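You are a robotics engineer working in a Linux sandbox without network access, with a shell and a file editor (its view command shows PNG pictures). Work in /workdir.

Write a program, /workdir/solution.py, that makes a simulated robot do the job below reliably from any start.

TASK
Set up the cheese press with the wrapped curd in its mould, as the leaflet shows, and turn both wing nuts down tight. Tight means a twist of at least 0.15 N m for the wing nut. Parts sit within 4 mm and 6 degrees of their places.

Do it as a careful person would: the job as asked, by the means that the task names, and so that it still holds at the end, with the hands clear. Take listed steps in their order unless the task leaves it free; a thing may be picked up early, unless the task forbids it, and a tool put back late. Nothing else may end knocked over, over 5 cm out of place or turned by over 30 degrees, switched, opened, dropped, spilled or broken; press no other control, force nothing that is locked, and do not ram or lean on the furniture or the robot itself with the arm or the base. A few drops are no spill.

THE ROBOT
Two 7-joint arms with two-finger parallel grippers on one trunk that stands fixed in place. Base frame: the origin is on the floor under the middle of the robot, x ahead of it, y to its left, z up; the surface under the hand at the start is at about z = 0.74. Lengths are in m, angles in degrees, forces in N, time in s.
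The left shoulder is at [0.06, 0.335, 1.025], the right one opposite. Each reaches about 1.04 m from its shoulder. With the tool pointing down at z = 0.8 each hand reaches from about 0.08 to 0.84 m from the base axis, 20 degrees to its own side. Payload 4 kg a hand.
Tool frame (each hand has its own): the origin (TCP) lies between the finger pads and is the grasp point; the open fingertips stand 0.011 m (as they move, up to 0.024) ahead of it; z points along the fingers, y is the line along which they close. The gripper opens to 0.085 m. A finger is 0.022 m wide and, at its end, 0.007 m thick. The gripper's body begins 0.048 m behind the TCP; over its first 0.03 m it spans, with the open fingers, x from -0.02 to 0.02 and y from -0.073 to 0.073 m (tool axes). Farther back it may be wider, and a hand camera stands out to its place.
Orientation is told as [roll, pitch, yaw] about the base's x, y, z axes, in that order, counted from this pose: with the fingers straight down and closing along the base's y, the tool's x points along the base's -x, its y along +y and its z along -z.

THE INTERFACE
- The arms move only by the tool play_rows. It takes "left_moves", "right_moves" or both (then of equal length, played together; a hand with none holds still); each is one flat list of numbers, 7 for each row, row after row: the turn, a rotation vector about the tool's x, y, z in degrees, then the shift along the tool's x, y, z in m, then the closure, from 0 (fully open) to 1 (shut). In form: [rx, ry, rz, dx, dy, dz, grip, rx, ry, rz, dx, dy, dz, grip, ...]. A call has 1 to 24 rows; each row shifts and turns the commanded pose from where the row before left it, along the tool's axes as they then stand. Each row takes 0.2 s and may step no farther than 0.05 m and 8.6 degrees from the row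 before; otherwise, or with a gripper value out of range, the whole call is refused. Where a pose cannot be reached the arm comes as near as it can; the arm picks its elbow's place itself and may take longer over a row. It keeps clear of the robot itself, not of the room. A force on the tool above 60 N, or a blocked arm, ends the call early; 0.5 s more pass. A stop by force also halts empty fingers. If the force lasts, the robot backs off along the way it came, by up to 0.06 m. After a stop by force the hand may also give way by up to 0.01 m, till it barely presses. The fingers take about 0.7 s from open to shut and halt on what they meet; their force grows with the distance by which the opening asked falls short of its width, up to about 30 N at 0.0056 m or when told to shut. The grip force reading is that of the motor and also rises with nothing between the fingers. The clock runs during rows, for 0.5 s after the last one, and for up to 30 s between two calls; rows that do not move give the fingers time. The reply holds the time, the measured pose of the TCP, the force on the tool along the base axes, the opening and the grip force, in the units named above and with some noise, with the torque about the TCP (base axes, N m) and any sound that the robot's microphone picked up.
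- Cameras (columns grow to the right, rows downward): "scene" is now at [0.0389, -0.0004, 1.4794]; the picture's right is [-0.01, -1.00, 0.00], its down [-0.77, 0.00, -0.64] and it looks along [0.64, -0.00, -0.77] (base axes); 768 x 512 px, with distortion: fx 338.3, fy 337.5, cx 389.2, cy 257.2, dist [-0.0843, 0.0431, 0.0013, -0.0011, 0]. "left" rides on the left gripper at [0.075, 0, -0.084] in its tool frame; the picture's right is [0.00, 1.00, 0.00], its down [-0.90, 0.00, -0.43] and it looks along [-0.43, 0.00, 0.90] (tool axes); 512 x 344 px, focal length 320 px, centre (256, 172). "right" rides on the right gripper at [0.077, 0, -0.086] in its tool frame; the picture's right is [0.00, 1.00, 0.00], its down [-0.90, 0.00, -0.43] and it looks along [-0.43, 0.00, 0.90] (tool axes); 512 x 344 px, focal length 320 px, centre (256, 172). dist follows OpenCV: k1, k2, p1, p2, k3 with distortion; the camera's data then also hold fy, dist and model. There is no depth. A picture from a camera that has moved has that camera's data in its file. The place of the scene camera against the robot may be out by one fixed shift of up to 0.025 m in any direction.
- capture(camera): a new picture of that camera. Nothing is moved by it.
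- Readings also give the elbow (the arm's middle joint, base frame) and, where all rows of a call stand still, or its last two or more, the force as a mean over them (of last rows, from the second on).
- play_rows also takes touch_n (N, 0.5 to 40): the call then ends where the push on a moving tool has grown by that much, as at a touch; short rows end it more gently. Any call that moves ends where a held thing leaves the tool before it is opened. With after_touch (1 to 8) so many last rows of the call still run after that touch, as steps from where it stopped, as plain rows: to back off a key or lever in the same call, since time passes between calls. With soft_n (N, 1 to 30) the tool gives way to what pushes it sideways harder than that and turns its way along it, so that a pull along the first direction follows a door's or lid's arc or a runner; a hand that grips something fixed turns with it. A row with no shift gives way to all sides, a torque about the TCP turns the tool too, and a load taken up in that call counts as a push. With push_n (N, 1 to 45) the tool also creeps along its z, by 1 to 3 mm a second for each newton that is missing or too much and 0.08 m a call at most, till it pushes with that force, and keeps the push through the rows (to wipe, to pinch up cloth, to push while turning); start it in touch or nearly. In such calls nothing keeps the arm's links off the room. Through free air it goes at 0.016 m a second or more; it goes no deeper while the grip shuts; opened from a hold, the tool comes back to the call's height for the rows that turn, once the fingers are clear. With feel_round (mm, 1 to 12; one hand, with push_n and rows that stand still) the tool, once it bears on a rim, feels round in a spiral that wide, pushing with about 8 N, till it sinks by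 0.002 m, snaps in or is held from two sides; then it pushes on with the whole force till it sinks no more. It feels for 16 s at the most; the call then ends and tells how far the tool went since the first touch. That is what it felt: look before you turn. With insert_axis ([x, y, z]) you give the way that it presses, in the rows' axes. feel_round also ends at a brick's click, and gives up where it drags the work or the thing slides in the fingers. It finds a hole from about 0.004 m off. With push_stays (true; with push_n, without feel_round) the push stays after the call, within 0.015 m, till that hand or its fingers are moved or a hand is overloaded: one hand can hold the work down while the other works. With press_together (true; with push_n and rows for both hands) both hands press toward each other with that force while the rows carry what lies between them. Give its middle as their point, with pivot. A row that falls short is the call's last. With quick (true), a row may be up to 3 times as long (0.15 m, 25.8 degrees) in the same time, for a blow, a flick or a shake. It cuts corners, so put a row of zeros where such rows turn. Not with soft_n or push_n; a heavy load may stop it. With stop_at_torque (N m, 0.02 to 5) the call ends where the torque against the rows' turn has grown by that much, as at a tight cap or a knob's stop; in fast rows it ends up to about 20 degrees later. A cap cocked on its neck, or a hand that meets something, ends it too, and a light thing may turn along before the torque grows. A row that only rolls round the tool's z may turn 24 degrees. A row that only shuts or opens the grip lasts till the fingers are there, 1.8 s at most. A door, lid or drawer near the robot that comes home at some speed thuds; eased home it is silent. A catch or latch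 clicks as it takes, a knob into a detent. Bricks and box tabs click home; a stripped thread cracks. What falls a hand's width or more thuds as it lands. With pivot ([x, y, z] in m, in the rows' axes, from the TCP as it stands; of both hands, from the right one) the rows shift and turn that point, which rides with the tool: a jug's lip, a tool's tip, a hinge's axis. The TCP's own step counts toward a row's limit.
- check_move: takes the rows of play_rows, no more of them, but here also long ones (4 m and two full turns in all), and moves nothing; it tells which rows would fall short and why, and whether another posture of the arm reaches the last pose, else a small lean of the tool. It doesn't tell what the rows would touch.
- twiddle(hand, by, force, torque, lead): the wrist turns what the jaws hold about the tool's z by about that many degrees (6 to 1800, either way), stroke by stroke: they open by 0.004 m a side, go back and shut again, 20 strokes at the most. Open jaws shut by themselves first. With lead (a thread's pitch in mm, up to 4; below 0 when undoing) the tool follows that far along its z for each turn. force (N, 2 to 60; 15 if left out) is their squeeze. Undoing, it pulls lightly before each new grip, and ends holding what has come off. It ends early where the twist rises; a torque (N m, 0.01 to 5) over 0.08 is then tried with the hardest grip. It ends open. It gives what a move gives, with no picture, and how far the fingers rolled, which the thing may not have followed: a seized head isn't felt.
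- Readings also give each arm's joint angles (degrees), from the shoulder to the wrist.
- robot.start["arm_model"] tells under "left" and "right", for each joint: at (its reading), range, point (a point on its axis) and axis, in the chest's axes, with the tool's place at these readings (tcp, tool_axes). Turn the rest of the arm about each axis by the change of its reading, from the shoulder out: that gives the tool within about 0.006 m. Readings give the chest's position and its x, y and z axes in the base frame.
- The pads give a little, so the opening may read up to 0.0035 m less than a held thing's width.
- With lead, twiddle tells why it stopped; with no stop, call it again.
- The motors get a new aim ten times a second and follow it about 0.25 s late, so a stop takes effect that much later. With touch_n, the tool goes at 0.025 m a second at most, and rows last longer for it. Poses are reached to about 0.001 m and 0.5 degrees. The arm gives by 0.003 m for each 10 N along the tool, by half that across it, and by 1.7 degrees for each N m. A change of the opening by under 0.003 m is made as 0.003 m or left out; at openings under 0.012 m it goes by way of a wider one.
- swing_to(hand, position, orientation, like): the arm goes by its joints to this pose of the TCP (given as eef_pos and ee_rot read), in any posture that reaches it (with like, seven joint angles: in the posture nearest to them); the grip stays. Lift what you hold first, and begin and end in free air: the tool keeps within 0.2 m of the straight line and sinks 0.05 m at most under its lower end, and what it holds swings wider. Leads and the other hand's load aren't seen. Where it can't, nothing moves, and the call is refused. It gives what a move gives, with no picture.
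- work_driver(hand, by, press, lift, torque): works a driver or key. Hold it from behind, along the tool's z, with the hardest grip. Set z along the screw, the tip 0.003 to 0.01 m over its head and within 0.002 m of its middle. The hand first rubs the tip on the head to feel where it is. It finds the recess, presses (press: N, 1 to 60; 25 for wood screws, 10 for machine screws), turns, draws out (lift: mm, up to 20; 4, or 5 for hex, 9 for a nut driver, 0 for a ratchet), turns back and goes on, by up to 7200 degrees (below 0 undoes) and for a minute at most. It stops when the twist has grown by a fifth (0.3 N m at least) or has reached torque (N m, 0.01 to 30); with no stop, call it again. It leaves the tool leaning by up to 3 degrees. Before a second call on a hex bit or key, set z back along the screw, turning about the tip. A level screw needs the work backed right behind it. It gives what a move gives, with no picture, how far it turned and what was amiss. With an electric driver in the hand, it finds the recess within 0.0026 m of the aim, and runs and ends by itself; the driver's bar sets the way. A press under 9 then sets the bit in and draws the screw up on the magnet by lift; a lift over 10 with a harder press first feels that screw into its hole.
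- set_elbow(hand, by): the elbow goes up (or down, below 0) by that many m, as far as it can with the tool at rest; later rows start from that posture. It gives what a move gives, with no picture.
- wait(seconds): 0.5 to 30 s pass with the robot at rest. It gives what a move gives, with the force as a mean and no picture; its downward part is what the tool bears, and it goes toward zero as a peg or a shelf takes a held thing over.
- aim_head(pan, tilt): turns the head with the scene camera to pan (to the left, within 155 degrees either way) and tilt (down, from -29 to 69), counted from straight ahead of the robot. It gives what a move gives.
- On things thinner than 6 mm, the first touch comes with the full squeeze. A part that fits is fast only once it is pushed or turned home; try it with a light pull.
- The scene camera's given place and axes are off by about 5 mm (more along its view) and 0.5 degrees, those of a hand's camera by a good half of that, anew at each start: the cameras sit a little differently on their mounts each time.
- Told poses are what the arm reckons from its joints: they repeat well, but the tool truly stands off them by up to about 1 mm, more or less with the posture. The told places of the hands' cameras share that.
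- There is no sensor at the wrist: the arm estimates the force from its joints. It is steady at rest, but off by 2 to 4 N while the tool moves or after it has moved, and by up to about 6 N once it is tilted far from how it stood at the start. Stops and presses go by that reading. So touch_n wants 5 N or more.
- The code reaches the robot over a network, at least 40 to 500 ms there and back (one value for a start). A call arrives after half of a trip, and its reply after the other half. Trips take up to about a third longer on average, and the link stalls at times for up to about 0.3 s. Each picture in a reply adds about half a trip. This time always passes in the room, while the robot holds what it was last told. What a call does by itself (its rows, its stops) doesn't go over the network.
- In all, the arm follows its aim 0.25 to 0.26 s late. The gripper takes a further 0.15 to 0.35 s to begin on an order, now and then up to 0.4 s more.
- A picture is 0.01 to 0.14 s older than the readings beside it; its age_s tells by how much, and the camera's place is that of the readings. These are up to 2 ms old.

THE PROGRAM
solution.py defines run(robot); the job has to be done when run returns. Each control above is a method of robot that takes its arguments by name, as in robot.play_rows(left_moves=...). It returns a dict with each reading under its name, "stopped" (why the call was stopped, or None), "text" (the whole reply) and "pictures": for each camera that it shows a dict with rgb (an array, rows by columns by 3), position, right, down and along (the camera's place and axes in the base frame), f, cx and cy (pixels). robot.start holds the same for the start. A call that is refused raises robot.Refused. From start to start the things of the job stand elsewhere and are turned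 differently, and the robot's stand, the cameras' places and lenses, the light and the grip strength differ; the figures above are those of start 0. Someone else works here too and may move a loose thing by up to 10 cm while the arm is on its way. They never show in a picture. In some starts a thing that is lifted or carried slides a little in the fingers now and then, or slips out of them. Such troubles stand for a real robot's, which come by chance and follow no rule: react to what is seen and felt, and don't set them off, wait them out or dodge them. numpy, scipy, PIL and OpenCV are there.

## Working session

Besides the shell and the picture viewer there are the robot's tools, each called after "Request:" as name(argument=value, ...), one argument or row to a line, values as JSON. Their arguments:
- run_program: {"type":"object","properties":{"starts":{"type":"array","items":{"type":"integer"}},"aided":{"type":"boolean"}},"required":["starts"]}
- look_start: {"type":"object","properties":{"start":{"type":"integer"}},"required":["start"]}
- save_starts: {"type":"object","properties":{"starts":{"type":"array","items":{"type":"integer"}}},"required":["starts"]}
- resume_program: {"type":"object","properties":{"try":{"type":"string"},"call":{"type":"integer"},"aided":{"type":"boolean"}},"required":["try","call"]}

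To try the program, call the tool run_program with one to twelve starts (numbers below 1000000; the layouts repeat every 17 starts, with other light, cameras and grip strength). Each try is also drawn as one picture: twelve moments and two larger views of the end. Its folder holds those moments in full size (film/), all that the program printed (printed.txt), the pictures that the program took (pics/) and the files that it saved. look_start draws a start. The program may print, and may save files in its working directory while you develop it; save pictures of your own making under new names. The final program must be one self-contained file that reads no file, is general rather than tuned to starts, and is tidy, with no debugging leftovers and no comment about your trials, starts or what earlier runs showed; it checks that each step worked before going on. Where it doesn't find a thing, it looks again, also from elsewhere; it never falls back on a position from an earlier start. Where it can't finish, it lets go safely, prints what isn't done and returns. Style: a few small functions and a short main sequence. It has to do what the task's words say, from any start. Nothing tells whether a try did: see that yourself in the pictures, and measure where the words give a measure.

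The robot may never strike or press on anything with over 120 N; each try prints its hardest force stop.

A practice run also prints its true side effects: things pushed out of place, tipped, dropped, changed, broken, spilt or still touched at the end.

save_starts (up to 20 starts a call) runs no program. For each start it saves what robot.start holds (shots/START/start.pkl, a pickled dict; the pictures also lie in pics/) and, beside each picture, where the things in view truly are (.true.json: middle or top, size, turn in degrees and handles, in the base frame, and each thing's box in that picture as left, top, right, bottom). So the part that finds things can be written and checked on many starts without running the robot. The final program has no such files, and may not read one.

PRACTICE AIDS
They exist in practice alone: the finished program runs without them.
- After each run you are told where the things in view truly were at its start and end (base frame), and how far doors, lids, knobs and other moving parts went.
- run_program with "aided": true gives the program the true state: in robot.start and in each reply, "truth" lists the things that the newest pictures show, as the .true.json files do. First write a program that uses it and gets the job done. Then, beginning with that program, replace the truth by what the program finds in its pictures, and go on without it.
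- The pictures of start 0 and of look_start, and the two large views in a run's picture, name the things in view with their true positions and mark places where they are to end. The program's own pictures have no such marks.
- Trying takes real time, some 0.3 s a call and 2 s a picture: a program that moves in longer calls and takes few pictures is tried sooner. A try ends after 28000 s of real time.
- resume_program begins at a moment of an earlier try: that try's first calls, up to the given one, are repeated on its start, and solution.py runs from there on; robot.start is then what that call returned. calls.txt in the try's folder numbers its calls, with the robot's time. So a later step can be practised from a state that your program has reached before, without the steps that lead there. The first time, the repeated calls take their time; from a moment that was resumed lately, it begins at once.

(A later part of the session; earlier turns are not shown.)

View /tmp/m1.png

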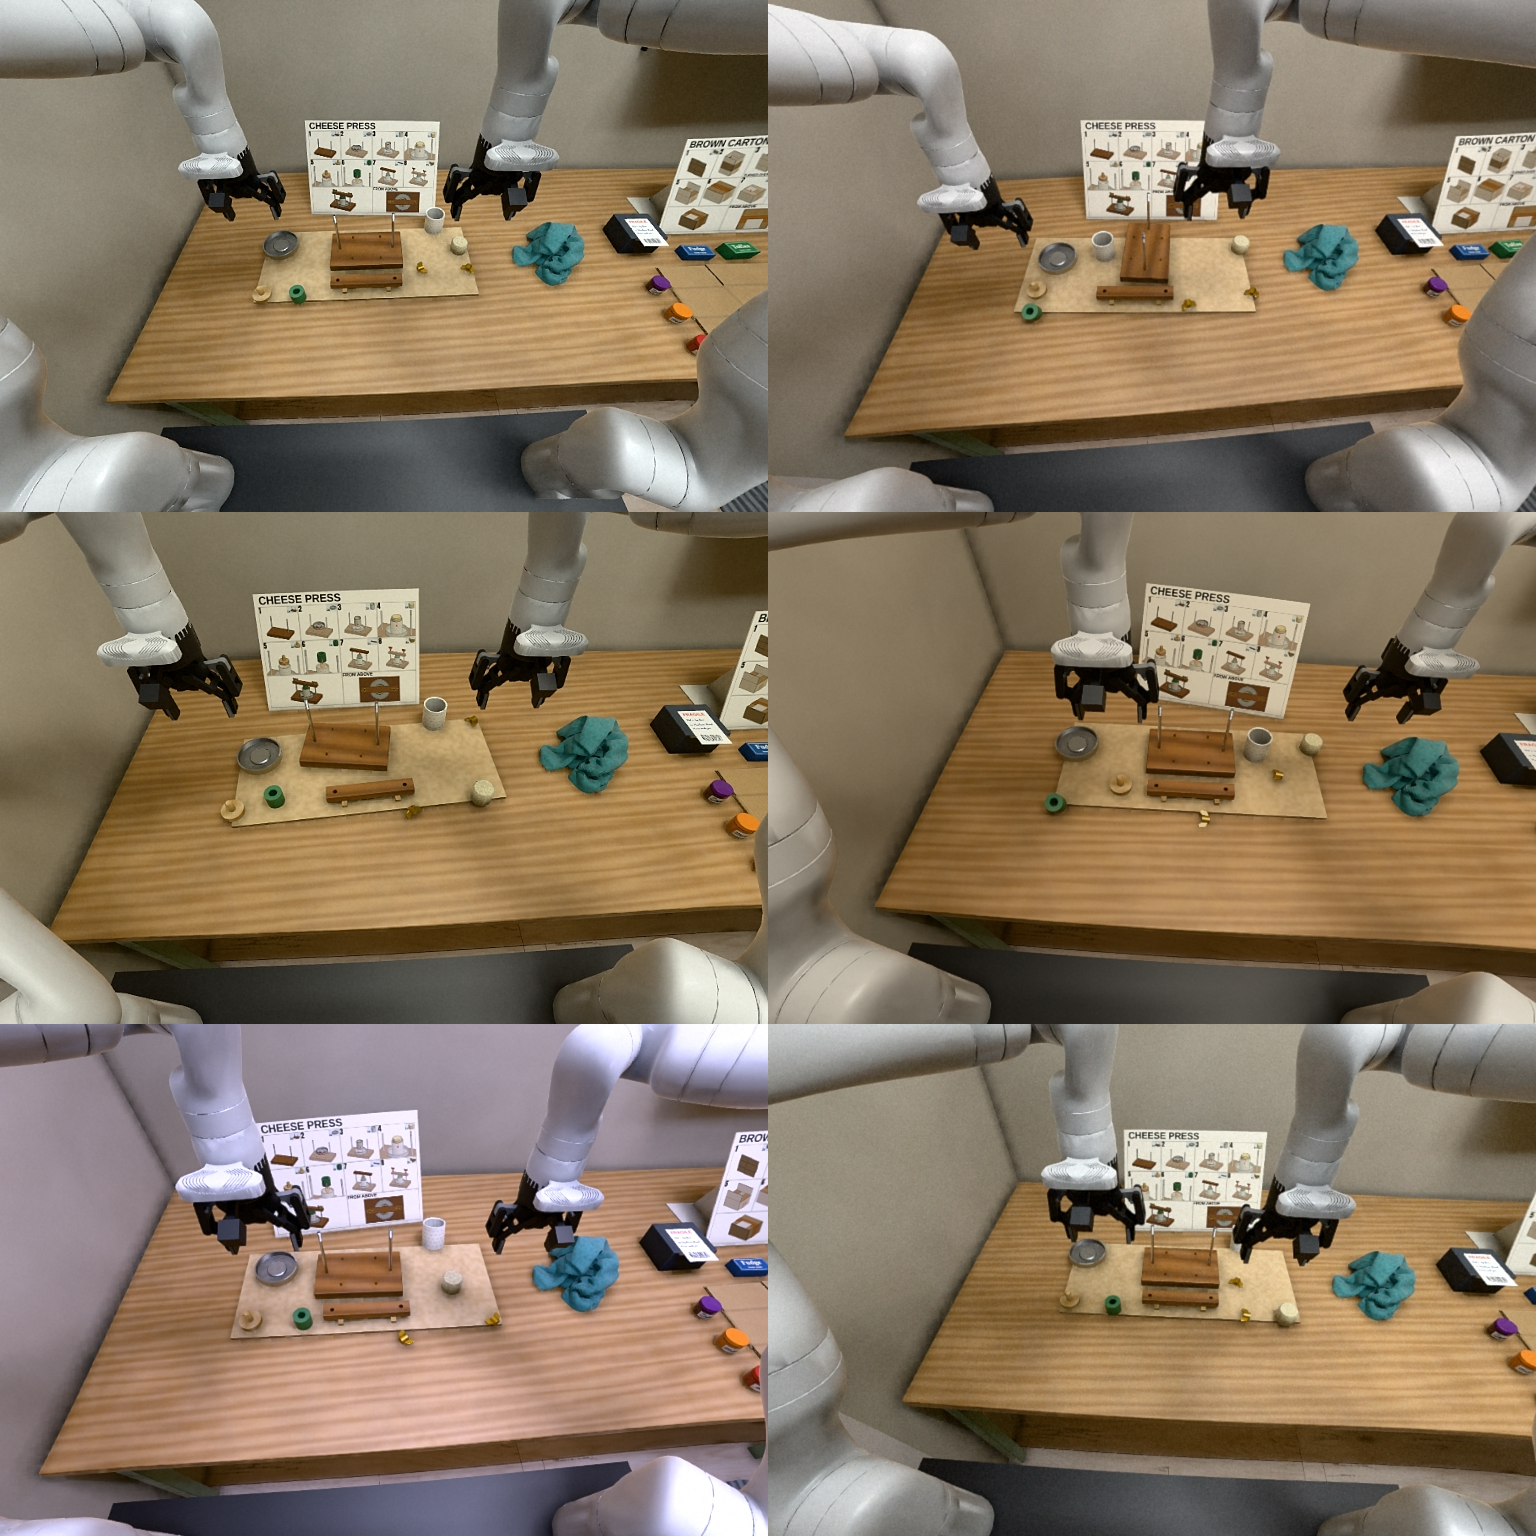

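View /tmp/m2.png

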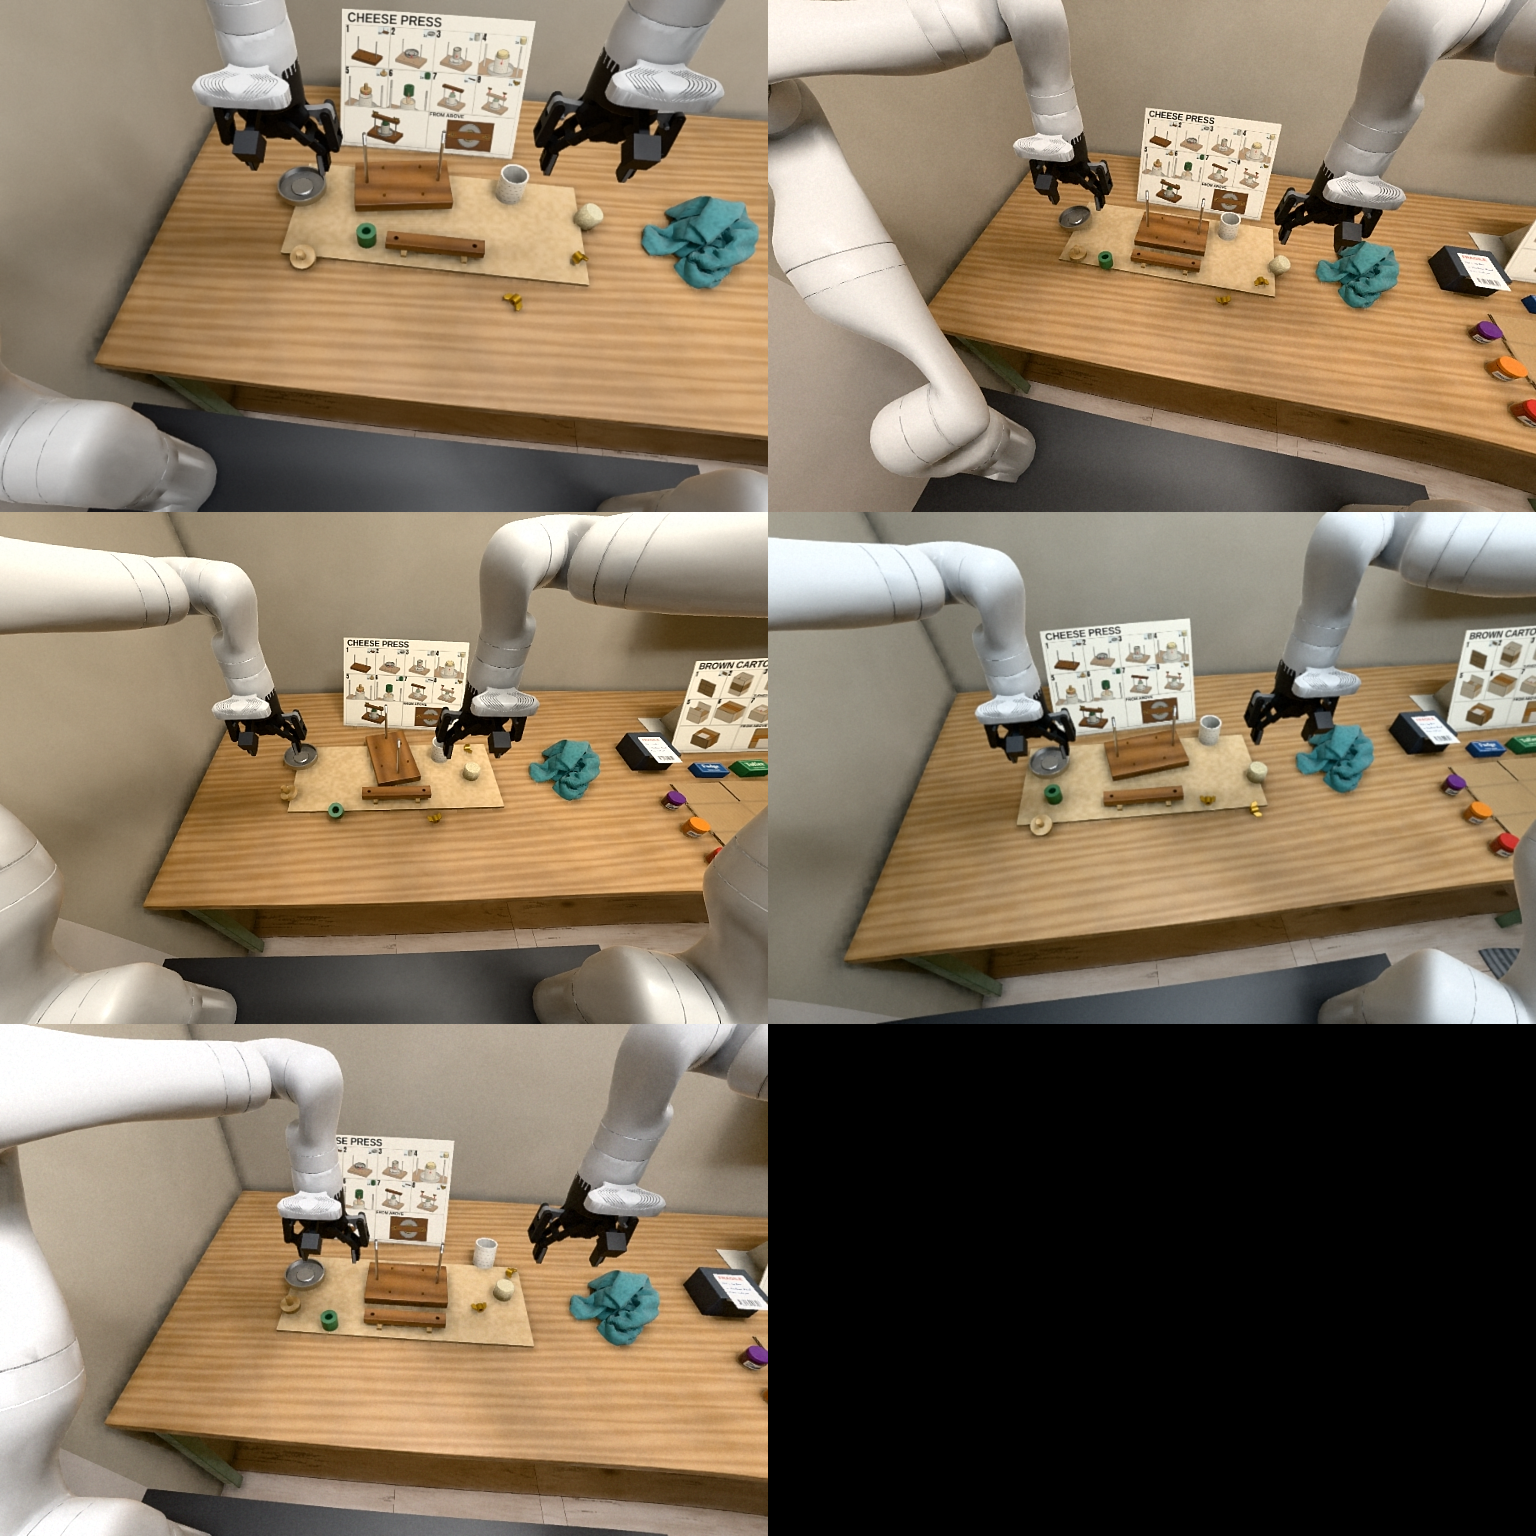

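```bash
cd /workdir; tail -c +8950 /tmp/t.txt; python3 -c "
import json,glob
for f in sorted(glob.glob('/workdir/shots/*/pics/*.true.json')):
    for o in json.load(open(f))['things']:
        if 'leaflet' in o['name']: print(f,o)
"
```

```text
 11 [0.4469, 0.1072, 1.0888] [0.0, 0.0, -0.1] [0.4248, -0.1763, 1.0783] [3.0, 49.9] 345.6 [0.0, 0.0, 1.0249] [1.0, -0.0004, 0.0]
   e press base [0.685, -0.04, 0.831]  -90.0 0 [0.749, 0.913]
   drip dish [0.731, 0.231, 0.758]  -46.0 0 [0.749, 0.767]
   cheese mould [0.798, -0.22, 0.78]  43.0 15 [0.737, 0.822]
   wrapped curd [0.533, -0.308, 0.769]  -166.0 0 [0.749, 0.789]
   den follower [0.557, 0.246, 0.769]  9.0 0 [0.749, 0.789]
   push block [0.54, 0.13, 0.766]  -111.0 0 [0.749, 0.783]
   pressing bar [0.57, -0.04, 0.768]  -90.0 0 [0.759, 0.777]
   wing nut [0.532, -0.206, 0.758] [0.04, 0.018, 0.023] 170.0 90 [0.749, 0.767]
   wing nut [0.641, -0.193, 0.758] [0.04, 0.018, 0.023] -113.0 90 [0.749, 0.767]
    parts board [0.655, -0.04, 0.749]  -90.0 0 [0.74, 0.759]
--- 12 [0.4195, 0.1881, 1.0697] [0.0, 0.0, 0.0] [0.4214, -0.1836, 1.0996] [5.9, 56.7] 423.9 [-0.0001, 0.0001, 1.0245] [1.0, -0.0004, 0.0]
   e press base [0.683, 0.055, 0.831]  98.0 0 [0.749, 0.913]
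   drip dish [0.662, 0.278, 0.758]  -99.0 0 [0.749, 0.767]
   cheese mould [0.694, -0.184, 0.782]  -96.0 0 [0.749, 0.815]
   wrapped curd [0.636, -0.35, 0.766]  -82.0 19 [0.738, 0.794]
   den follower [0.472, 0.234, 0.766]  -53.0 17 [0.736, 0.796]
   push block [0.533, 0.114, 0.766]  32.0 0 [0.749, 0.783]
   pressing bar [0.525, -0.025, 0.768]  -91.0 0 [0.759, 0.777]
   wing nut [0.424, -0.182, 0.749] [0.04, 0.018, 0.023] -135.0 90 [0.74, 0.758]
   wing nut [0.531, -0.318, 0.758] [0.04, 0.018, 0.023] -56.0 90 [0.743, 0.772]
    parts board [0.61, -0.026, 0.749]  -91.0 0 [0.74, 0.759]
--- 13 [0.4677, 0.2777, 1.0569] [0.0, 0.0, 0.0] [0.4322, -0.1564, 1.0735] [11.2, 50.5] 314.3 [-0.0001, -0.0, 1.0247] [1.0, -0.0004, 0.0]
   e press base [0.699, 0.114, 0.831]  -91.0 0 [0.749, 0.913]
   drip dish [0.708, 0.434, 0.757]  118.0 8 [0.737, 0.776]
   cheese mould [0.742, -0.052, 0.782]  30.0 0 [0.749, 0.815]
   wrapped curd [0.631, -0.204, 0.767]  165.0 25 [0.736, 0.798]
   den follower [0.566, 0.372, 0.769]  -14.0 0 [0.749, 0.789]
   push block [0.552, 0.282, 0.766]  -69.0 0 [0.749, 0.783]
   pressing bar [0.584, 0.115, 0.768]  -91.0 0 [0.759, 0.777]
   wing nut [0.497, -0.057, 0.749] [0.04, 0.018, 0.023] 109.0 90 [0.74, 0.758]
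   wing nut [0.57, -0.154, 0.758] [0.04, 0.018, 0.023] -73.0 90 [0.749, 0.767]
    parts board [0.669, 0.114, 0.749]  -91.0 0 [0.74, 0.759]
--- 14 [0.4951, 0.2215, 1.0243] [0.1, 0.0, -0.3] [0.4268, -0.1697, 1.0751] [-1.5, 48.1] 309.1 [0.0001, -0.0002, 1.0249] [1.0, -0.0004, 0.0]
   e press base [0.715, -0.031, 0.831]  -168.0 0 [0.749, 0.913]
   drip dish [0.733, 0.262, 0.758]  144.0 0 [0.749, 0.767]
   cheese mould [0.728, -0.188, 0.782]  86.0 0 [0.749, 0.815]
   wrapped curd [0.643, -0.272, 0.769]  -178.0 0 [0.749, 0.789]
   den follower [0.585, 0.278, 0.767]  152.0 22 [0.736, 0.799]
   push block [0.514, 0.127, 0.763]  106.0 22 [0.738, 0.788]
   pressing bar [0.57, -0.04, 0.768]  -90.0 0 [0.759, 0.777]
   wing nut [0.492, -0.144, 0.749] [0.04, 0.018, 0.023] 106.0 90 [0.74, 0.758]
   wing nut [0.755, -0.286, 0.758] [0.04, 0.018, 0.023] 4.0 90 [0.749, 0.767]
    parts board [0.655, -0.04, 0.749]  -90.0 0 [0.74, 0.759]
--- 15 [0.5193, 0.1595, 0.9999] [0.0, 0.0, -0.1] [0.4697, -0.2736, 1.0467] [-6.6, 48.5] 354.3 [-0.0002, -0.0, 1.0246] [1.0, -0.0004, 0.0]
   e press base [0.723, -0.053, 0.831]  -81.0 0 [0.749, 0.913]
   drip dish [0.727, 0.21, 0.758]  -24.0 0 [0.749, 0.767]
   cheese mould [0.777, -0.242, 0.782]  92.0 0 [0.749, 0.815]
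   wrapped curd [0.617, -0.336, 0.769]  -145.0 0 [0.749, 0.789]
   den follower [0.523, 0.214, 0.766]  -142.0 17 [0.737, 0.795]
   push block [0.607, 0.19, 0.766]  -47.0 0 [0.749, 0.783]
   pressing bar [0.577, -0.033, 0.768]  -91.0 0 [0.759, 0.777]
   wing nut [0.554, -0.191, 0.758] [0.04, 0.018, 0.023] 81.0 90 [0.749, 0.767]
   wing nut [0.516, -0.304, 0.749] [0.04, 0.018, 0.023] 10.0 90 [0.734, 0.763]
    parts board [0.662, -0.034, 0.749]  -91.0 0 [0.74, 0.759]
--- 16 [0.5207, 0.1541, 1.0144] [0.1, 0.1, -0.1] [0.4843, -0.2483, 1.0765] [4.6, 47.5] 363.3 [-0.0002, -0.0001, 1.0249] [1.0, -0.0004, 0.0]
   e press base [0.685, 0.01, 0.831]  -90.0 0 [0.749, 0.913]
   drip dish [0.704, 0.287, 0.758]  5.0 0 [0.749, 0.767]
   cheese mould [0.805, -0.204, 0.778]  80.0 12 [0.739, 0.818]
   wrapped curd [0.678, -0.242, 0.769]  -76.0 0 [0.749, 0.789]
   den follower [0.597, 0.3, 0.769]  -177.0 0 [0.749, 0.789]
   push block [0.55, 0.19, 0.766]  22.0 0 [0.749, 0.783]
   pressing bar [0.57, 0.01, 0.768]  -90.0 0 [0.759, 0.777]
   wing nut [0.627, -0.177, 0.758] [0.04, 0.018, 0.023] 102.0 90 [0.749, 0.767]
   wing nut [0.755, -0.275, 0.758] [0.04, 0.018, 0.023] -37.0 90 [0.749, 0.767]
    parts board [0.655, 0.01, 0.749]  -90.0 0 [0.74, 0.759]
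/workdir/shots/1/pics/000_left.true.json {'name': 'cheese press leaflet', 'centre': [0.887, -0.03, 0.873], 'size': [0.42, 0.193, 0.265], 'yaw': -96.0, 'tilt': 0, 'foot_top_z': [0.74, 1.005], 'box': [0, 288, 172, 344]}
/workdir/shots/1/pics/000_right.true.json {'name': 'cheese press leaflet', 'centre': [0.887, -0.03, 0.873], 'size': [0.42, 0.193, 0.265], 'yaw': -96.0, 'tilt': 0, 'foot_top_z': [0.74, 1.005], 'box': [203, 267, 501, 344]}
/workdir/shots/1/pics/000_scene.true.json {'name': 'cheese press leaflet', 'centre': [0.887, -0.03, 0.873], 'size': [0.42, 0.193, 0.265], 'yaw': -96.0, 'tilt': 0, 'foot_top_z': [0.74, 1.005], 'box': [377, 79, 558, 219]}
```

Request:
look_start(
  start=7,
)

```text
clock: 0.0
left_eef_pos: [0.4734, 0.2667, 1.0191]
left_ee_rot: [0.0, 0.0, 0.0]
left_contact_force: [0.0, 0.0, 0.0]
left_torque: [0.0, 0.0, 0.0]
left_gripper_width: 0.0852
left_gripper_force: 0.0
left_joint angles: [-11.1, 18.8, -26.8, 91.2, 8.8, 72.1, 162.8]
left_elbow: [0.189, 0.361, 1.424]
right_eef_pos: [0.4409, -0.1304, 1.0974]
right_ee_rot: [0.0, 0.1, -0.1]
right_contact_force: [0.0, 0.0, 0.0]
right_torque: [0.0, 0.0, 0.0]
right_gripper_width: 0.0852
right_gripper_force: 0.0
right_joint angles: [5.0, 19.1, -32.9, 77.1, 10.3, 86.8, 142.9]
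right_elbow: [0.195, -0.3249, 1.423]
chest position: [-0.0001, 0.0001, 1.0246]
chest axes: [[1.0, -0.0004, 0.0], [0.0004, 1.0, 0.0], [0.0, 0.0, 1.0]]
head pan, tilt: [-4.3, 49.8]
pictures: runs/002_start7/pics/000_scene.png, runs/002_start7/pics/000_right.png, runs/002_start7/pics/000_left.png
```

```bash
mkdir -p /workdir/dev && cd /workdir/dev && cat > base.py <<'EOF'
import numpy as np, cv2, pickle, time
from scipy.spatial.transform import Rotation as Rot

DOWN = np.diag([-1.0, 1.0, -1.0])
def rotv(v): return Rot.from_rotvec(np.asarray(v, float), degrees=True).as_matrix()
def unit(v): v = np.asarray(v, float); return v / np.linalg.norm(v)
def rpy(r): return Rot.from_euler('xyz', r, degrees=True).as_matrix() @ DOWN
def to_rpy(R): return Rot.from_matrix(R @ DOWN.T).as_euler('xyz', degrees=True)
CAM = np.array([0.076, 0, -0.085]); CAMTILT = 25.5

class Arm:
    def __init__(s, robot, name):
        s.robot, s.name = robot, name
        s.take(robot.start); s.p, s.R = s.mp.copy(), s.mR.copy(); s.grip = float(np.clip(1 - s.width / 0.085, 0, 1))
        if s.grip < 0.01: s.grip = 0.0
    def take(s, r):
        n = s.name
        s.last = r
        s.mp = np.array(r[n + '_eef_pos']); s.mR = rpy(r[n + '_ee_rot'])
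        s.force = np.array(r[n + '_contact_force']); s.width = r[n + '_gripper_width']; s.q = np.array(r[n + '_joint angles'])
        s.torque = np.array(r[n + '_torque'])
    def rows(s, p, R, step=0.045, turn=8.0, grip=None, p0=None, R0=None):
        p0 = s.p if p0 is None else p0; R0 = s.R if R0 is None else R0
        rv = Rot.from_matrix(R0.T @ R).as_rotvec(degrees=True)
        n = max(1, int(np.ceil(max(np.linalg.norm(p - p0) / step, np.linalg.norm(rv) / turn))))
        out = []
        for i in range(n):
            Ri = R0 @ rotv(rv * i / n)
            out.append([*(rv / n), *(Ri.T @ (p - p0) / n), s.grip if grip is None else grip])
        return out
    def play(s, rows, **kw):
        for i in range(0, len(rows), 24):
            part = rows[i:i + 24]
            r = s.robot.play_rows(**{s.name + '_moves': [float(x) for row in part for x in row]}, **kw)
            s.take(r); s.grip = part[-1][6]
            if r['stopped'] or kw.get('push_n') or kw.get('soft_n'):
                s.p, s.R = s.mp.copy(), s.mR.copy()
                if r['stopped']: return r
            else:
                for row in part:
                    s.p = s.p + s.R @ np.array(row[3:6]); s.R = s.R @ rotv(row[:3])
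        return r
    def go(s, p, R=None, step=0.045, turn=8.0, grip=None, hold=0, **kw):
        R = s.R if R is None else R
        rows = s.rows(np.asarray(p, float), R, step, turn, grip)
        rows += [[0] * 6 + [rows[-1][6]]] * hold
        return s.play(rows, **kw)
    def jaw(s, w):
        return s.play([[0] * 6 + [float(np.clip(1 - w / 0.085, 0, 1))]])
    def swing(s, p, R, like=None):
        kw = {} if like is None else {'like': [float(x) for x in like]}
        r = s.robot.swing_to(hand=s.name, position=[float(x) for x in p], orientation=[float(x) for x in to_rpy(R)], **kw)
        s.take(r); s.p, s.R = np.array(p, float), R
        return r
    def snap(s):
        return s.robot.capture(camera=s.name)['pictures'][s.name]
    def show(s, tag=''):
        print(tag, s.name, 'p', s.mp, 'err', np.round((s.mp - s.p) * 1000, 1), 'rot', np.round(to_rpy(s.mR), 1), 'F', s.force, 'T', s.torque, 'w', s.width, 'gf', s.last[s.name + '_gripper_force'], 'q', s.q, 'stop', s.last['stopped'], 't', s.last['clock'])

def tool(yaw=0, pitch=0, roll=0):
    return rotv([0, 0, yaw]) @ rotv([0, pitch, 0]) @ rotv([roll, 0, 0]) @ DOWN
def view_pose(target, dist, R):
    along = R @ np.array([-0.43, 0, 0.903])
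    return np.asarray(target) - along * dist - R @ CAM
def truth(r, name):
    return [t for t in r['truth'] if t['name'] == name]
EOF
cat > e1.py <<'EOF'
def run(robot):
    print(type(robot.start['truth']), [t['name'] for t in robot.start['truth']])
    L, Rr = Arm(robot, 'left'), Arm(robot, 'right')
    T = robot.start
    c = lambda n, i=0: np.array(truth(T, n)[i]['centre'])
    r = L.go(L.p + [0, 0.1, 0]); print(r['text']); print(r.keys(), r['pictures'].keys())
    # leaflet
    for y in (-0.13, -0.02):
      for z in (0.93, 0.82):
        R = tool(0, -35)
        p = view_pose([0.84, y, z], 0.27, R); p[2] = max(p[2], 0.96)
        Rr.go(p, R); Rr.show('leaf'); Rr.snap()
    R = tool(0, 0)
    Rr.go([0.5, -0.25, 1.0], R)
    for n, i, d in (('wing nut', 0, 0.15), ('wing nut', 1, 0.16), ('cheese mould', 0, 0.19), ('wrapped curd', 0, 0.17)):
        p = view_pose(c(n, i), d, R)
        Rr.go([p[0], p[1], 0.95], R); Rr.go(p, R); Rr.show(n); Rr.snap(); Rr.go([p[0], p[1], 0.95], R)
    Rr.go([0.5, -0.35, 1.0], R)
    for n, i, d in (('drip dish', 0, 0.17), ('wooden follower', 0, 0.17), ('push block', 0, 0.17), ('pressing bar', 0, 0.2)):
        p = view_pose(c(n, i), d, R)
        L.go([p[0], p[1], 0.95], R); L.go(p, R); L.show(n); L.snap(); L.go([p[0], p[1], 0.97], R)
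    b = c('cheese press base')
    L.go([b[0], b[1], 0.97], R); L.snap()
    L.go([b[0], b[1] + 0.075, 0.95], R); L.snap()
    R = tool(0, -30)
    L.go([b[0] - 0.07, b[1] + 0.075, 0.90], R); L.snap()
    L.go([b[0] - 0.1, b[1] + 0.0, 0.86], R); L.snap()
EOF
cat base.py e1.py > ../solution.py
```

```text
(no output)
```

Request:
run_program(
  starts=[0],
  aided=true,
)

```text
start 0: the program ran to its end; ended at 68 s after 51 calls; force stops 0; side effects: none; picture: runs/003_start0/film.png
truly, at the start (base frame, m): cheese press base middle [0.632, -0.018, 0.831], turned -87.0 degrees; drip dish middle [0.63, 0.207, 0.758], turned -87.0 degrees; cheese mould middle [0.662, -0.192, 0.782], turned -87.0 degrees; wrapped curd middle [0.495, -0.312, 0.769], turned -176.0 degrees; wooden follower middle [0.468, 0.231, 0.769], turned -164.0 degrees; push block middle [0.473, 0.105, 0.766], turned -175.0 degrees; pressing bar middle [0.518, -0.025, 0.768], turned -87.0 degrees; wing nut middle [0.494, -0.175, 0.758], turned 42.0 degrees; wing nut middle [0.637, -0.291, 0.758], turned -81.0 degrees; teal t-shirt middle [0.608, -0.589, 0.775], its own corners (two of the hem, then the upper outer ends) [[0.633, -0.649, 0.741], [0.586, -0.599, 0.741], [0.619, -0.483, 0.741], [0.648, -0.565, 0.741]], the middle of its top edge [0.63, -0.573, 0.817], 17% lying open; cheese press parts board middle [0.603, -0.02, 0.749], turned -87.0 degrees
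truly, at the end (base frame, m): cheese press base middle [0.632, -0.018, 0.831], turned -87.0 degrees; drip dish middle [0.63, 0.207, 0.758], turned -87.0 degrees; cheese mould middle [0.662, -0.192, 0.782], turned -87.0 degrees; wrapped curd middle [0.495, -0.312, 0.769], turned -176.0 degrees; wooden follower middle [0.468, 0.231, 0.769], turned -164.0 degrees; push block middle [0.473, 0.105, 0.766], turned -175.0 degrees; pressing bar middle [0.518, -0.025, 0.768], turned -87.0 degrees; wing nut middle [0.494, -0.175, 0.758], turned 42.0 degrees; wing nut middle [0.637, -0.291, 0.758], turned -81.0 degrees; cheese press parts board middle [0.603, -0.02, 0.749], turned -87.0 degrees; teal t-shirt middle [0.608, -0.589, 0.775], its own corners (two of the hem, then the upper outer ends) [[0.633, -0.649, 0.741], [0.586, -0.599, 0.741], [0.619, -0.483, 0.741], [0.648, -0.565, 0.741]], the middle of its top edge [0.63, -0.573, 0.817], 17% lying open; cheese press leaflet middle [0.893, -0.125, 0.873], turned -86.0 degrees
ol's z of", 'chest position', 'chest axes', 'head pan, tilt', 'truth', 'pictures']) dict_keys([])
leaf right p [ 0.7161 -0.1307  1.0367] err [ 0.  -0.7 -0.4] rot [ -0.1 -35.   -0.2] F [-0.4  0.3  0.2] T [ 0.1  -0.28  0.28] w 0.0851 gf 0.0 q [ -5.1  41.6 -54.3  74.7  63.2  58.5 121.1] stop None t 4.3
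leaf right p [ 0.7164 -0.1299  0.9602] err [0.3 0.1 0.2] rot [ -0.1 -35.   -0.2] F [0.7 0.3 1.1] T [-0.12  0.    0.24] w 0.0851 gf 0.1 q [ -3.6  44.9 -48.7  82.3  69.8  49.8 111.6] stop None t 6.5
leaf right p [ 0.7159 -0.0192  1.0369] err [-0.2  0.8 -0.2] rot [ -0.1 -34.9  -0.2] F [-0.3 -0.1  0.7] T [ 0.08 -0.25  0.33] w 0.0851 gf 0.1 q [ 11.6  47.2 -50.2  61.4  65.1  66.4 117.7] stop None t 8.3
leaf right p [ 0.7166 -0.02    0.9598] err [ 0.5  0.  -0.2] rot [ -0.1 -35.   -0.2] F [0.  0.4 1.1] T [-0.14 -0.07  0.06] w 0.0851 gf 0.1 q [ 10.9  50.6 -47.5  69.9  70.8  58.6 108.6] stop None t 10.0
wing nut right p [ 0.5049 -0.1739  0.808 ] err [-0.6  1.1 -0.5] rot [-0.   0.1  0.1] F [-0.2 -1.3  1.4] T [ 0.28 -0.16 -0.12] w 0.0851 gf 0.1 q [-12.5  52.6 -54.5  98.4  50.4  57.1 118.8] stop None t 15.7
wing nut right p [ 0.6436 -0.2894  0.8168] err [-0.6  1.6 -0.7] rot [0.  0.1 0. ] F [0.6 0.2 0.2] T [-0.04 -0.1  -0.01] w 0.0851 gf 0.1 q [-20.4  62.2 -55.4  71.7  50.5  70.8 144.5] stop None t 22.3
cheese mould right p [ 0.6564 -0.1912  0.8683] err [ 0.1  0.8 -0.3] rot [0. 0. 0.] F [ 0.6 -0.5  0.5] T [ 0.11 -0.05 -0.06] w 0.0851 gf 0.1 q [ -8.4  61.  -56.4  61.1  47.9  79.  140.5] stop None t 28.7
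wrapped curd right p [ 0.4975 -0.3118  0.8372] err [-0.4  0.2 -0.3] rot [0. 0. 0.] F [ 0.8 -0.7 -1.4] T [ 0.01 -0.05  0.2 ] w 0.0851 gf 0.0 q [-33.4  47.9 -58.7 103.8  48.7  57.7 134.4] stop None t 34.7
drip dish left p [0.6327 0.2069 0.8264] err [-0.2 -0.1 -0.1] rot [0. 0. 0.] F [ 0.5 -0.5  2.7] T [0.09 0.08 0.02] w 0.0851 gf 0.0 q [ -1.1  52.3 -26.8  71.8  24.   61.3 152. ] stop None t 41.7
wooden follower left p [0.4706 0.2311 0.8365] err [-0.3  0.1 -1. ] rot [0.  0.1 0. ] F [-1.1 -0.7  1. ] T [ 0.2  -0.33 -0.06] w 0.0851 gf 0.0 q [ -6.1  34.8 -28.3 107.4  23.1  43.6 145.1] stop None t 46.6
push block left p [0.476  0.1046 0.8349] err [ 0.1 -0.4  0.4] rot [0. 0. 0.] F [ 0.9 -0.4  1.3] T [0.15 0.12 0.01] w 0.0851 gf 0.0 q [  9.9  40.  -29.   97.5  24.5  48.9 130.5] stop None t 52.4
pressing bar left p [ 0.5076 -0.0245  0.8634] err [-0.4  0.5 -0.2] rot [0. 0. 0.] F [0.9 0.6 1. ] T [0.02 0.04 0.02] w 0.0851 gf 0.1 q [ 23.4  48.3 -29.4  73.4  24.1  64.2 125.1] stop None t 58.4
```

```bash
cd /workdir; ls runs/003_start0 runs/003_start0/pics; head -c 2500 runs/003_start0/printed.txt; head -20 runs/003_start0/calls.txt | cut -c1-200
```

```text
runs/003_start0:
calls.txt
film
film.png
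pics
printed.txt
solution.py

runs/003_start0/pics:
000_left.json
000_left.png
000_right.json
000_right.png
000_scene.json
000_scene.png
003_right.json
003_right.png
006_right.json
006_right.png
008_right.json
008_right.png
010_right.json
010_right.png
015_right.json
015_right.png
020_right.json
020_right.png
025_right.json
025_right.png
030_right.json
030_right.png
037_left.json
037_left.png
041_left.json
041_left.png
047_left.json
047_left.png
052_left.json
052_left.png
055_left.json
055_left.png
057_left.json
057_left.png
060_left.json
060_left.png
062_left.json
062_left.png
<class 'list'> ['cheese press base', 'drip dish', 'cheese mould', 'wrapped curd', 'wooden follower', 'push block', 'pressing bar', 'wing nut', 'wing nut', 'teal t-shirt', 'cheese press parts board']
clock: 1.4
left_eef_pos: [0.4273, 0.2704, 1.0646]
left_ee_rot: [-0.1, -0.1, 0.0]
left_contact_force: [-0.9, -1.6, 0.7]
left_torque: [0.3, -0.3, -0.09]
left_gripper_width: 0.0851
left_gripper_force: 0.0
left_joint angles: [-18.7, 11.3, -33.8, 92.5, 6.4, 78.0, 164.0]
left_elbow: [0.1331, 0.361, 1.438]
right_eef_pos: [0.5272, -0.3394, 1.0115]
right_ee_rot: [0.0, 0.0, -0.1]
right_contact_force: [-0.1, 0.0, 0.1]
right_torque: [0.0, 0.0, 0.02]
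right_gripper_width: 0.0851
right_gripper_force: 0.0
right_joint angles: [-38.4, 39.2, -68.7, 81.9, 36.4, 83.2, 150.0]
right_elbow: [0.259, -0.4999, 1.3551]
left joints allow a turn about the tool's z of: [10.0, -350.0]
chest position: [-0.0, 0.0, 1.0248]
chest axes: [[1.0, 0.0001, 0.0], [-0.0001, 1.0, 0.0], [0.0, 0.0, 1.0]]
head pan, tilt: [-0.3, 50.4]
dict_keys(['stopped', 'text', 'clock', 'left_eef_pos', 'left_ee_rot', 'left_contact_force', 'left_torque', 'left_gripper_width', 'left_gripper_force', 'left_joint angles', 'left_elbow', 'right_eef_pos', 'right_ee_rot', 'right_contact_force', 'right_torque', 'right_gripper_width', 'right_gripper_force', 'right_joint angles', 'right_elbow', "left joints allow a turn about the tool's z of", 'chest position', 'chest axes', 'head pan, tilt', 'truth', 'pictures']) dict_keys([])
leaf right p [ 0.7161 -0.1307  1.0367] err [ 0.  -0.7 -0.4] rot [ -0.1 -35.   -0.2] F [-0.4  0.3  0.2] T [ 0.1  -0.28  0.28] w 0.0851 gf 0.0 q [ -5.1  41.6 -54.3  74.7  63.2  58.5 121.1] stop None t 4.3
leaf right p [ 0.7164 -0.1299  0.9602] err [0.3 0.1 0.2] rot [ -0.1 -35.   -0.2] F [0.7 0.3 1.1] T [-0.12  0.    0.24] w 0.0851 gf 0.1 q [ -3.6  44.9 -48.7  82.3  69.8  49.8 111.6] stop None t 6.5
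leaf right p [ 0.7159 -0.0192  1.0369] err [-0.2  0.8 -0.2] rot [ -0.1 -34.9  -0.2] F [-0.3 -0.1  0.7] T [ 0.08 -0.25  0.33] w 0.0851 gf 0.1 q [ 11.6  47.2 -50.2  61.4  65.1  66.4 117.7] stop None t 8.3
leaf right p [ 0.7166 -0.02    0.9598] err [ 0.5  0.  -0.2] rot [ -0.1 -35.   -0.2] F [0.  0.4 1.1] T [-0.14 -0.07  0.06] w 0.0851 gf 0.1 q [ 10.9  50.6 -47.5  69.9  70.8  58.6 108.6] stop None t 10.0
wing nut right p [ 0.5049 -0.1739  0.808 ] err [-0.6  1.1 -0.5] rot [-0.   0.1  0.1] F [-0.2 -1.3  1.4] T [ 0.28 -0.16 -0.12] w 0.0851 gf 0.1 q [-12.5  52.6 -54.5  98.4  50.4  57.1 118.8] stop None t 15.7
wing nut right p 1 1.4 s play_rows
2 4.3 s play_rows
3 4.5 s capture
4 6.5 s play_rows
5 6.7 s capture
6 8.3 s play_rows
7 8.5 s capture
8 10.0 s play_rows
9 10.2 s capture
10 12.8 s play_rows
11 14.2 s play_rows
12 15.7 s play_rows
13 15.9 s capture
14 18.3 s play_rows
15 20.8 s play_rows
16 22.3 s play_rows
17 22.6 s capture
18 24.7 s play_rows
19 26.8 s play_rows
20 28.7 s play_rows
```

```bash
cd /workdir; cat > dev/mont.py <<'EOF'
import sys,cv2,numpy as np,os
# usage: mont.py out cols scale files...
out,cols,sc=sys.argv[1],int(sys.argv[2]),float(sys.argv[3])
ims=[]
for f in sys.argv[4:]:
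    crop=None
    if '@' in f: f,c=f.split('@'); crop=[int(x) for x in c.split(',')]
    im=cv2.imread(f)
    if crop: im=im[crop[1]:crop[3],crop[0]:crop[2]]
    im=cv2.resize(im,None,fx=sc,fy=sc,interpolation=cv2.INTER_CUBIC if sc>=1 else cv2.INTER_AREA)
    cv2.putText(im,os.path.basename(f)[:-4],(3,14),0,0.45,(0,255,255),1)
    ims.append(im)
h=max(i.shape[0] for i in ims); w=max(i.shape[1] for i in ims)
ims=[cv2.copyMakeBorder(i,0,h-i.shape[0],0,w-i.shape[1],0) for i in ims]
while len(ims)%cols: ims.append(np.zeros_like(ims[0]))
cv2.imwrite(out,np.vstack([np.hstack(ims[i:i+cols]) for i in range(0,len(ims),cols)]))
EOF
P=runs/003_start0/pics; python3 - <<'EOF'
import cv2,numpy as np
P='/workdir/runs/003_start0/pics/'
ims=[cv2.resize(cv2.imread(P+f)[::-1,::-1],None,fx=1.5,fy=1.5,interpolation=cv2.INTER_CUBIC) for f in ['008_right.png','003_right.png','010_right.png','006_right.png']]
cv2.imwrite('/tmp/a.png',np.vstack([np.hstack(ims[:2]),np.hstack(ims[2:])]))
EOF
python3 dev/mont.py /tmp/b.png 3 1 $P/015_right.png $P/020_right.png $P/025_right.png $P/030_right.png $P/037_left.png $P/041_left.png $P/047_left.png $P/052_left.png $P/055_left.png $P/057_left.png $P/060_left.png $P/062_left.png
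```

```text
(no output)
```

View /tmp/a.png

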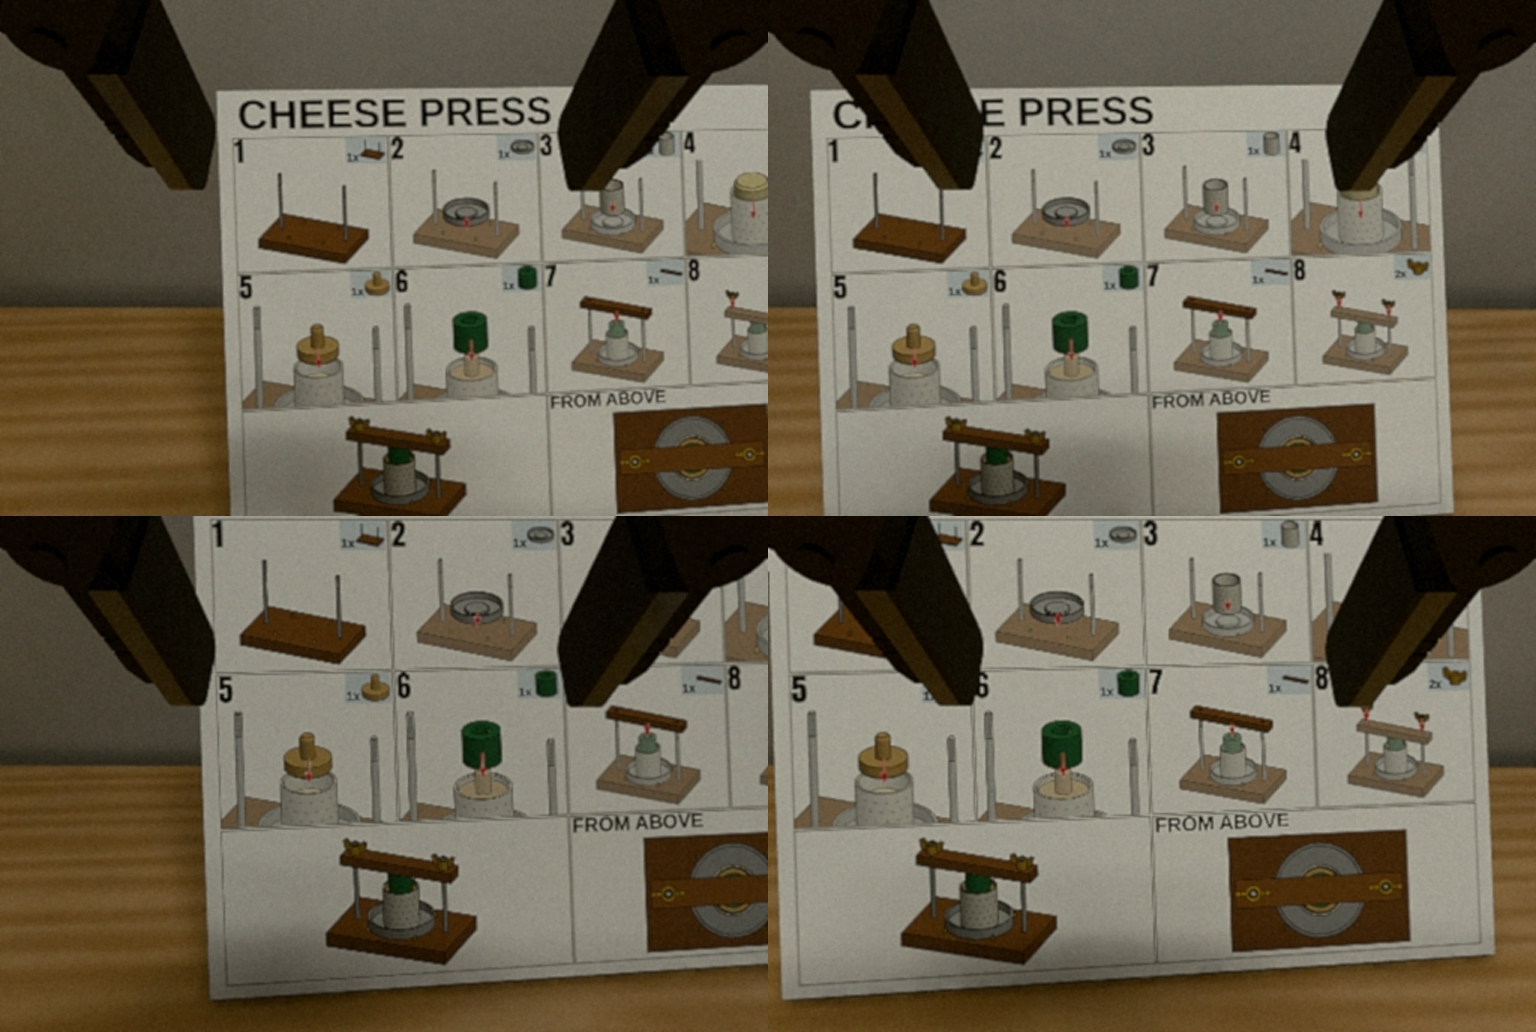

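View /tmp/b.png

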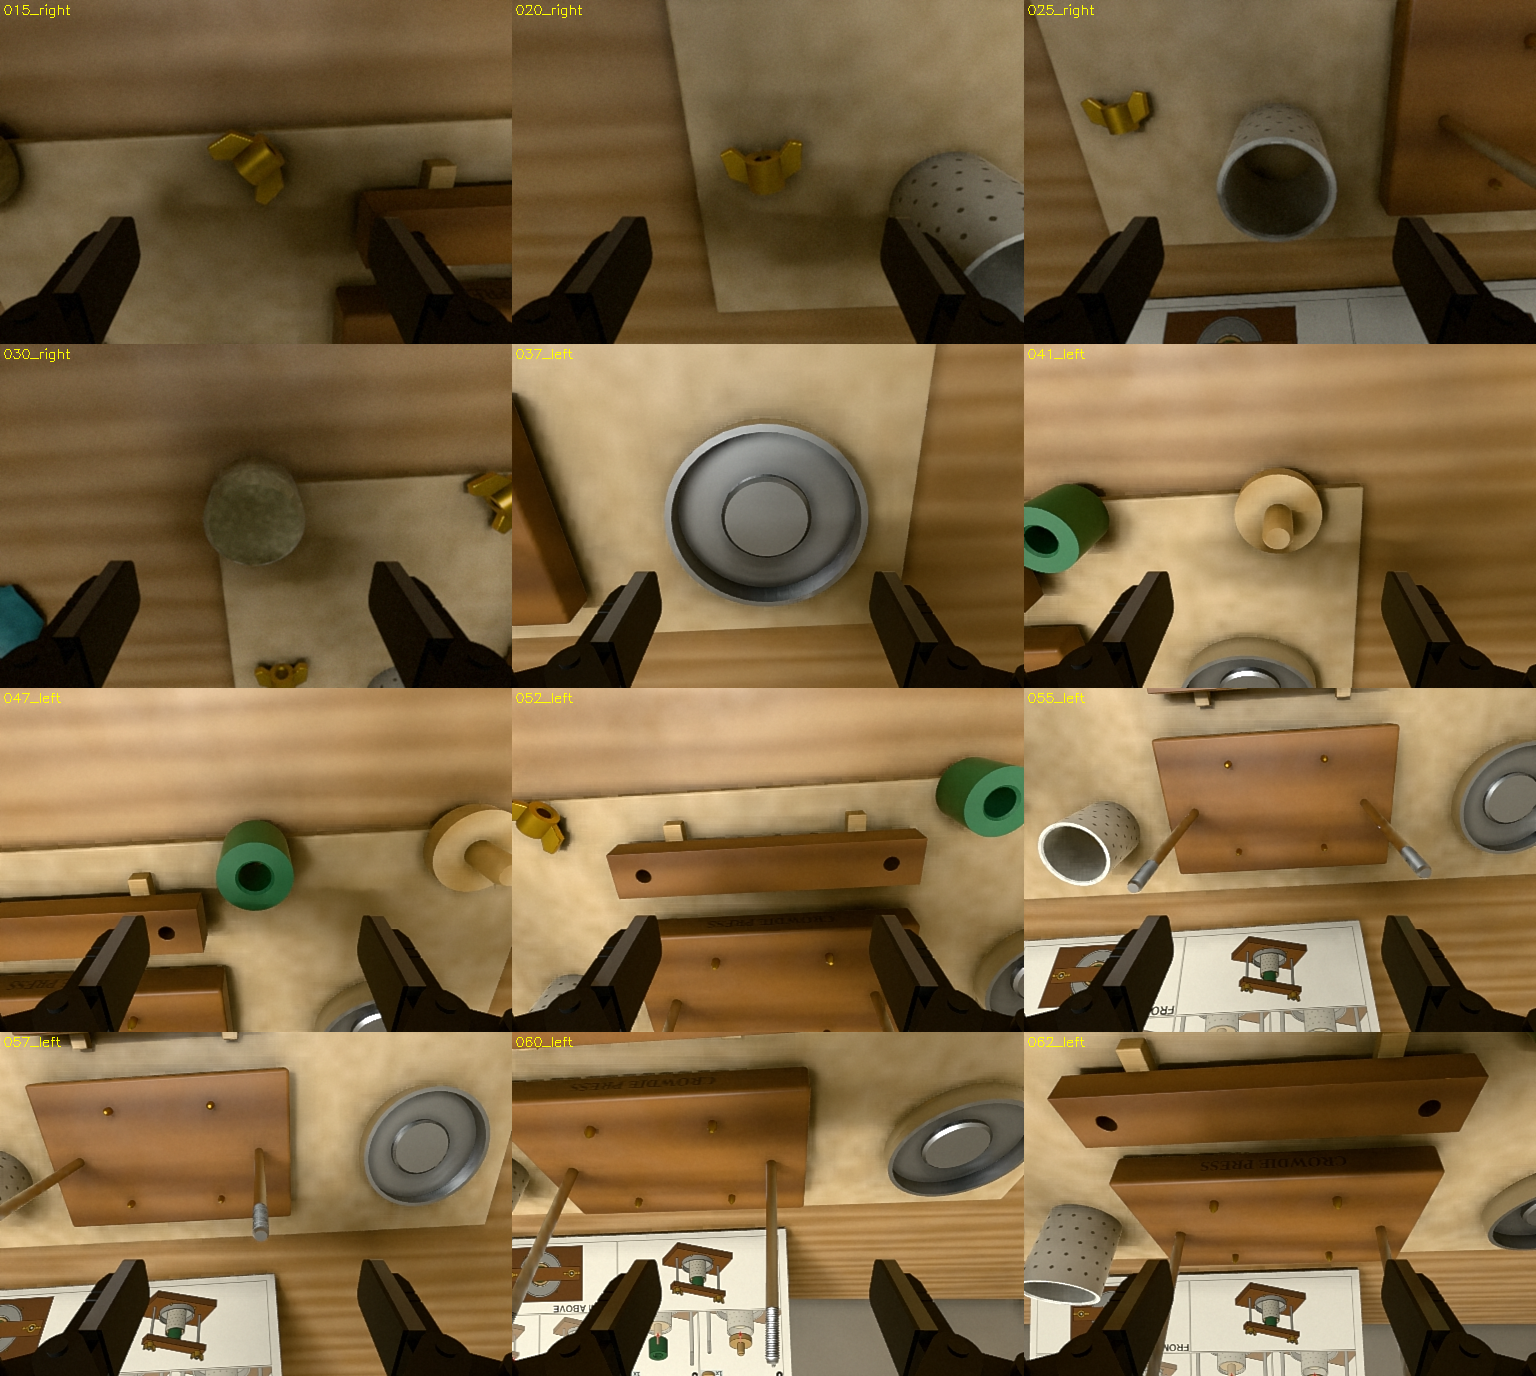

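```bash
cd /workdir; P=runs/003_start0/pics; python3 dev/mont.py /tmp/b.png 3 4 $P/015_right.png@190,110,310,230 $P/020_right.png@190,110,310,230 $P/052_left.png@0,70,120,190 $P/057_left.png@200,110,320,230 $P/060_left.png@200,224,320,344 $P/055_left.png@310,90,430,210
```

```text
(no output)
```

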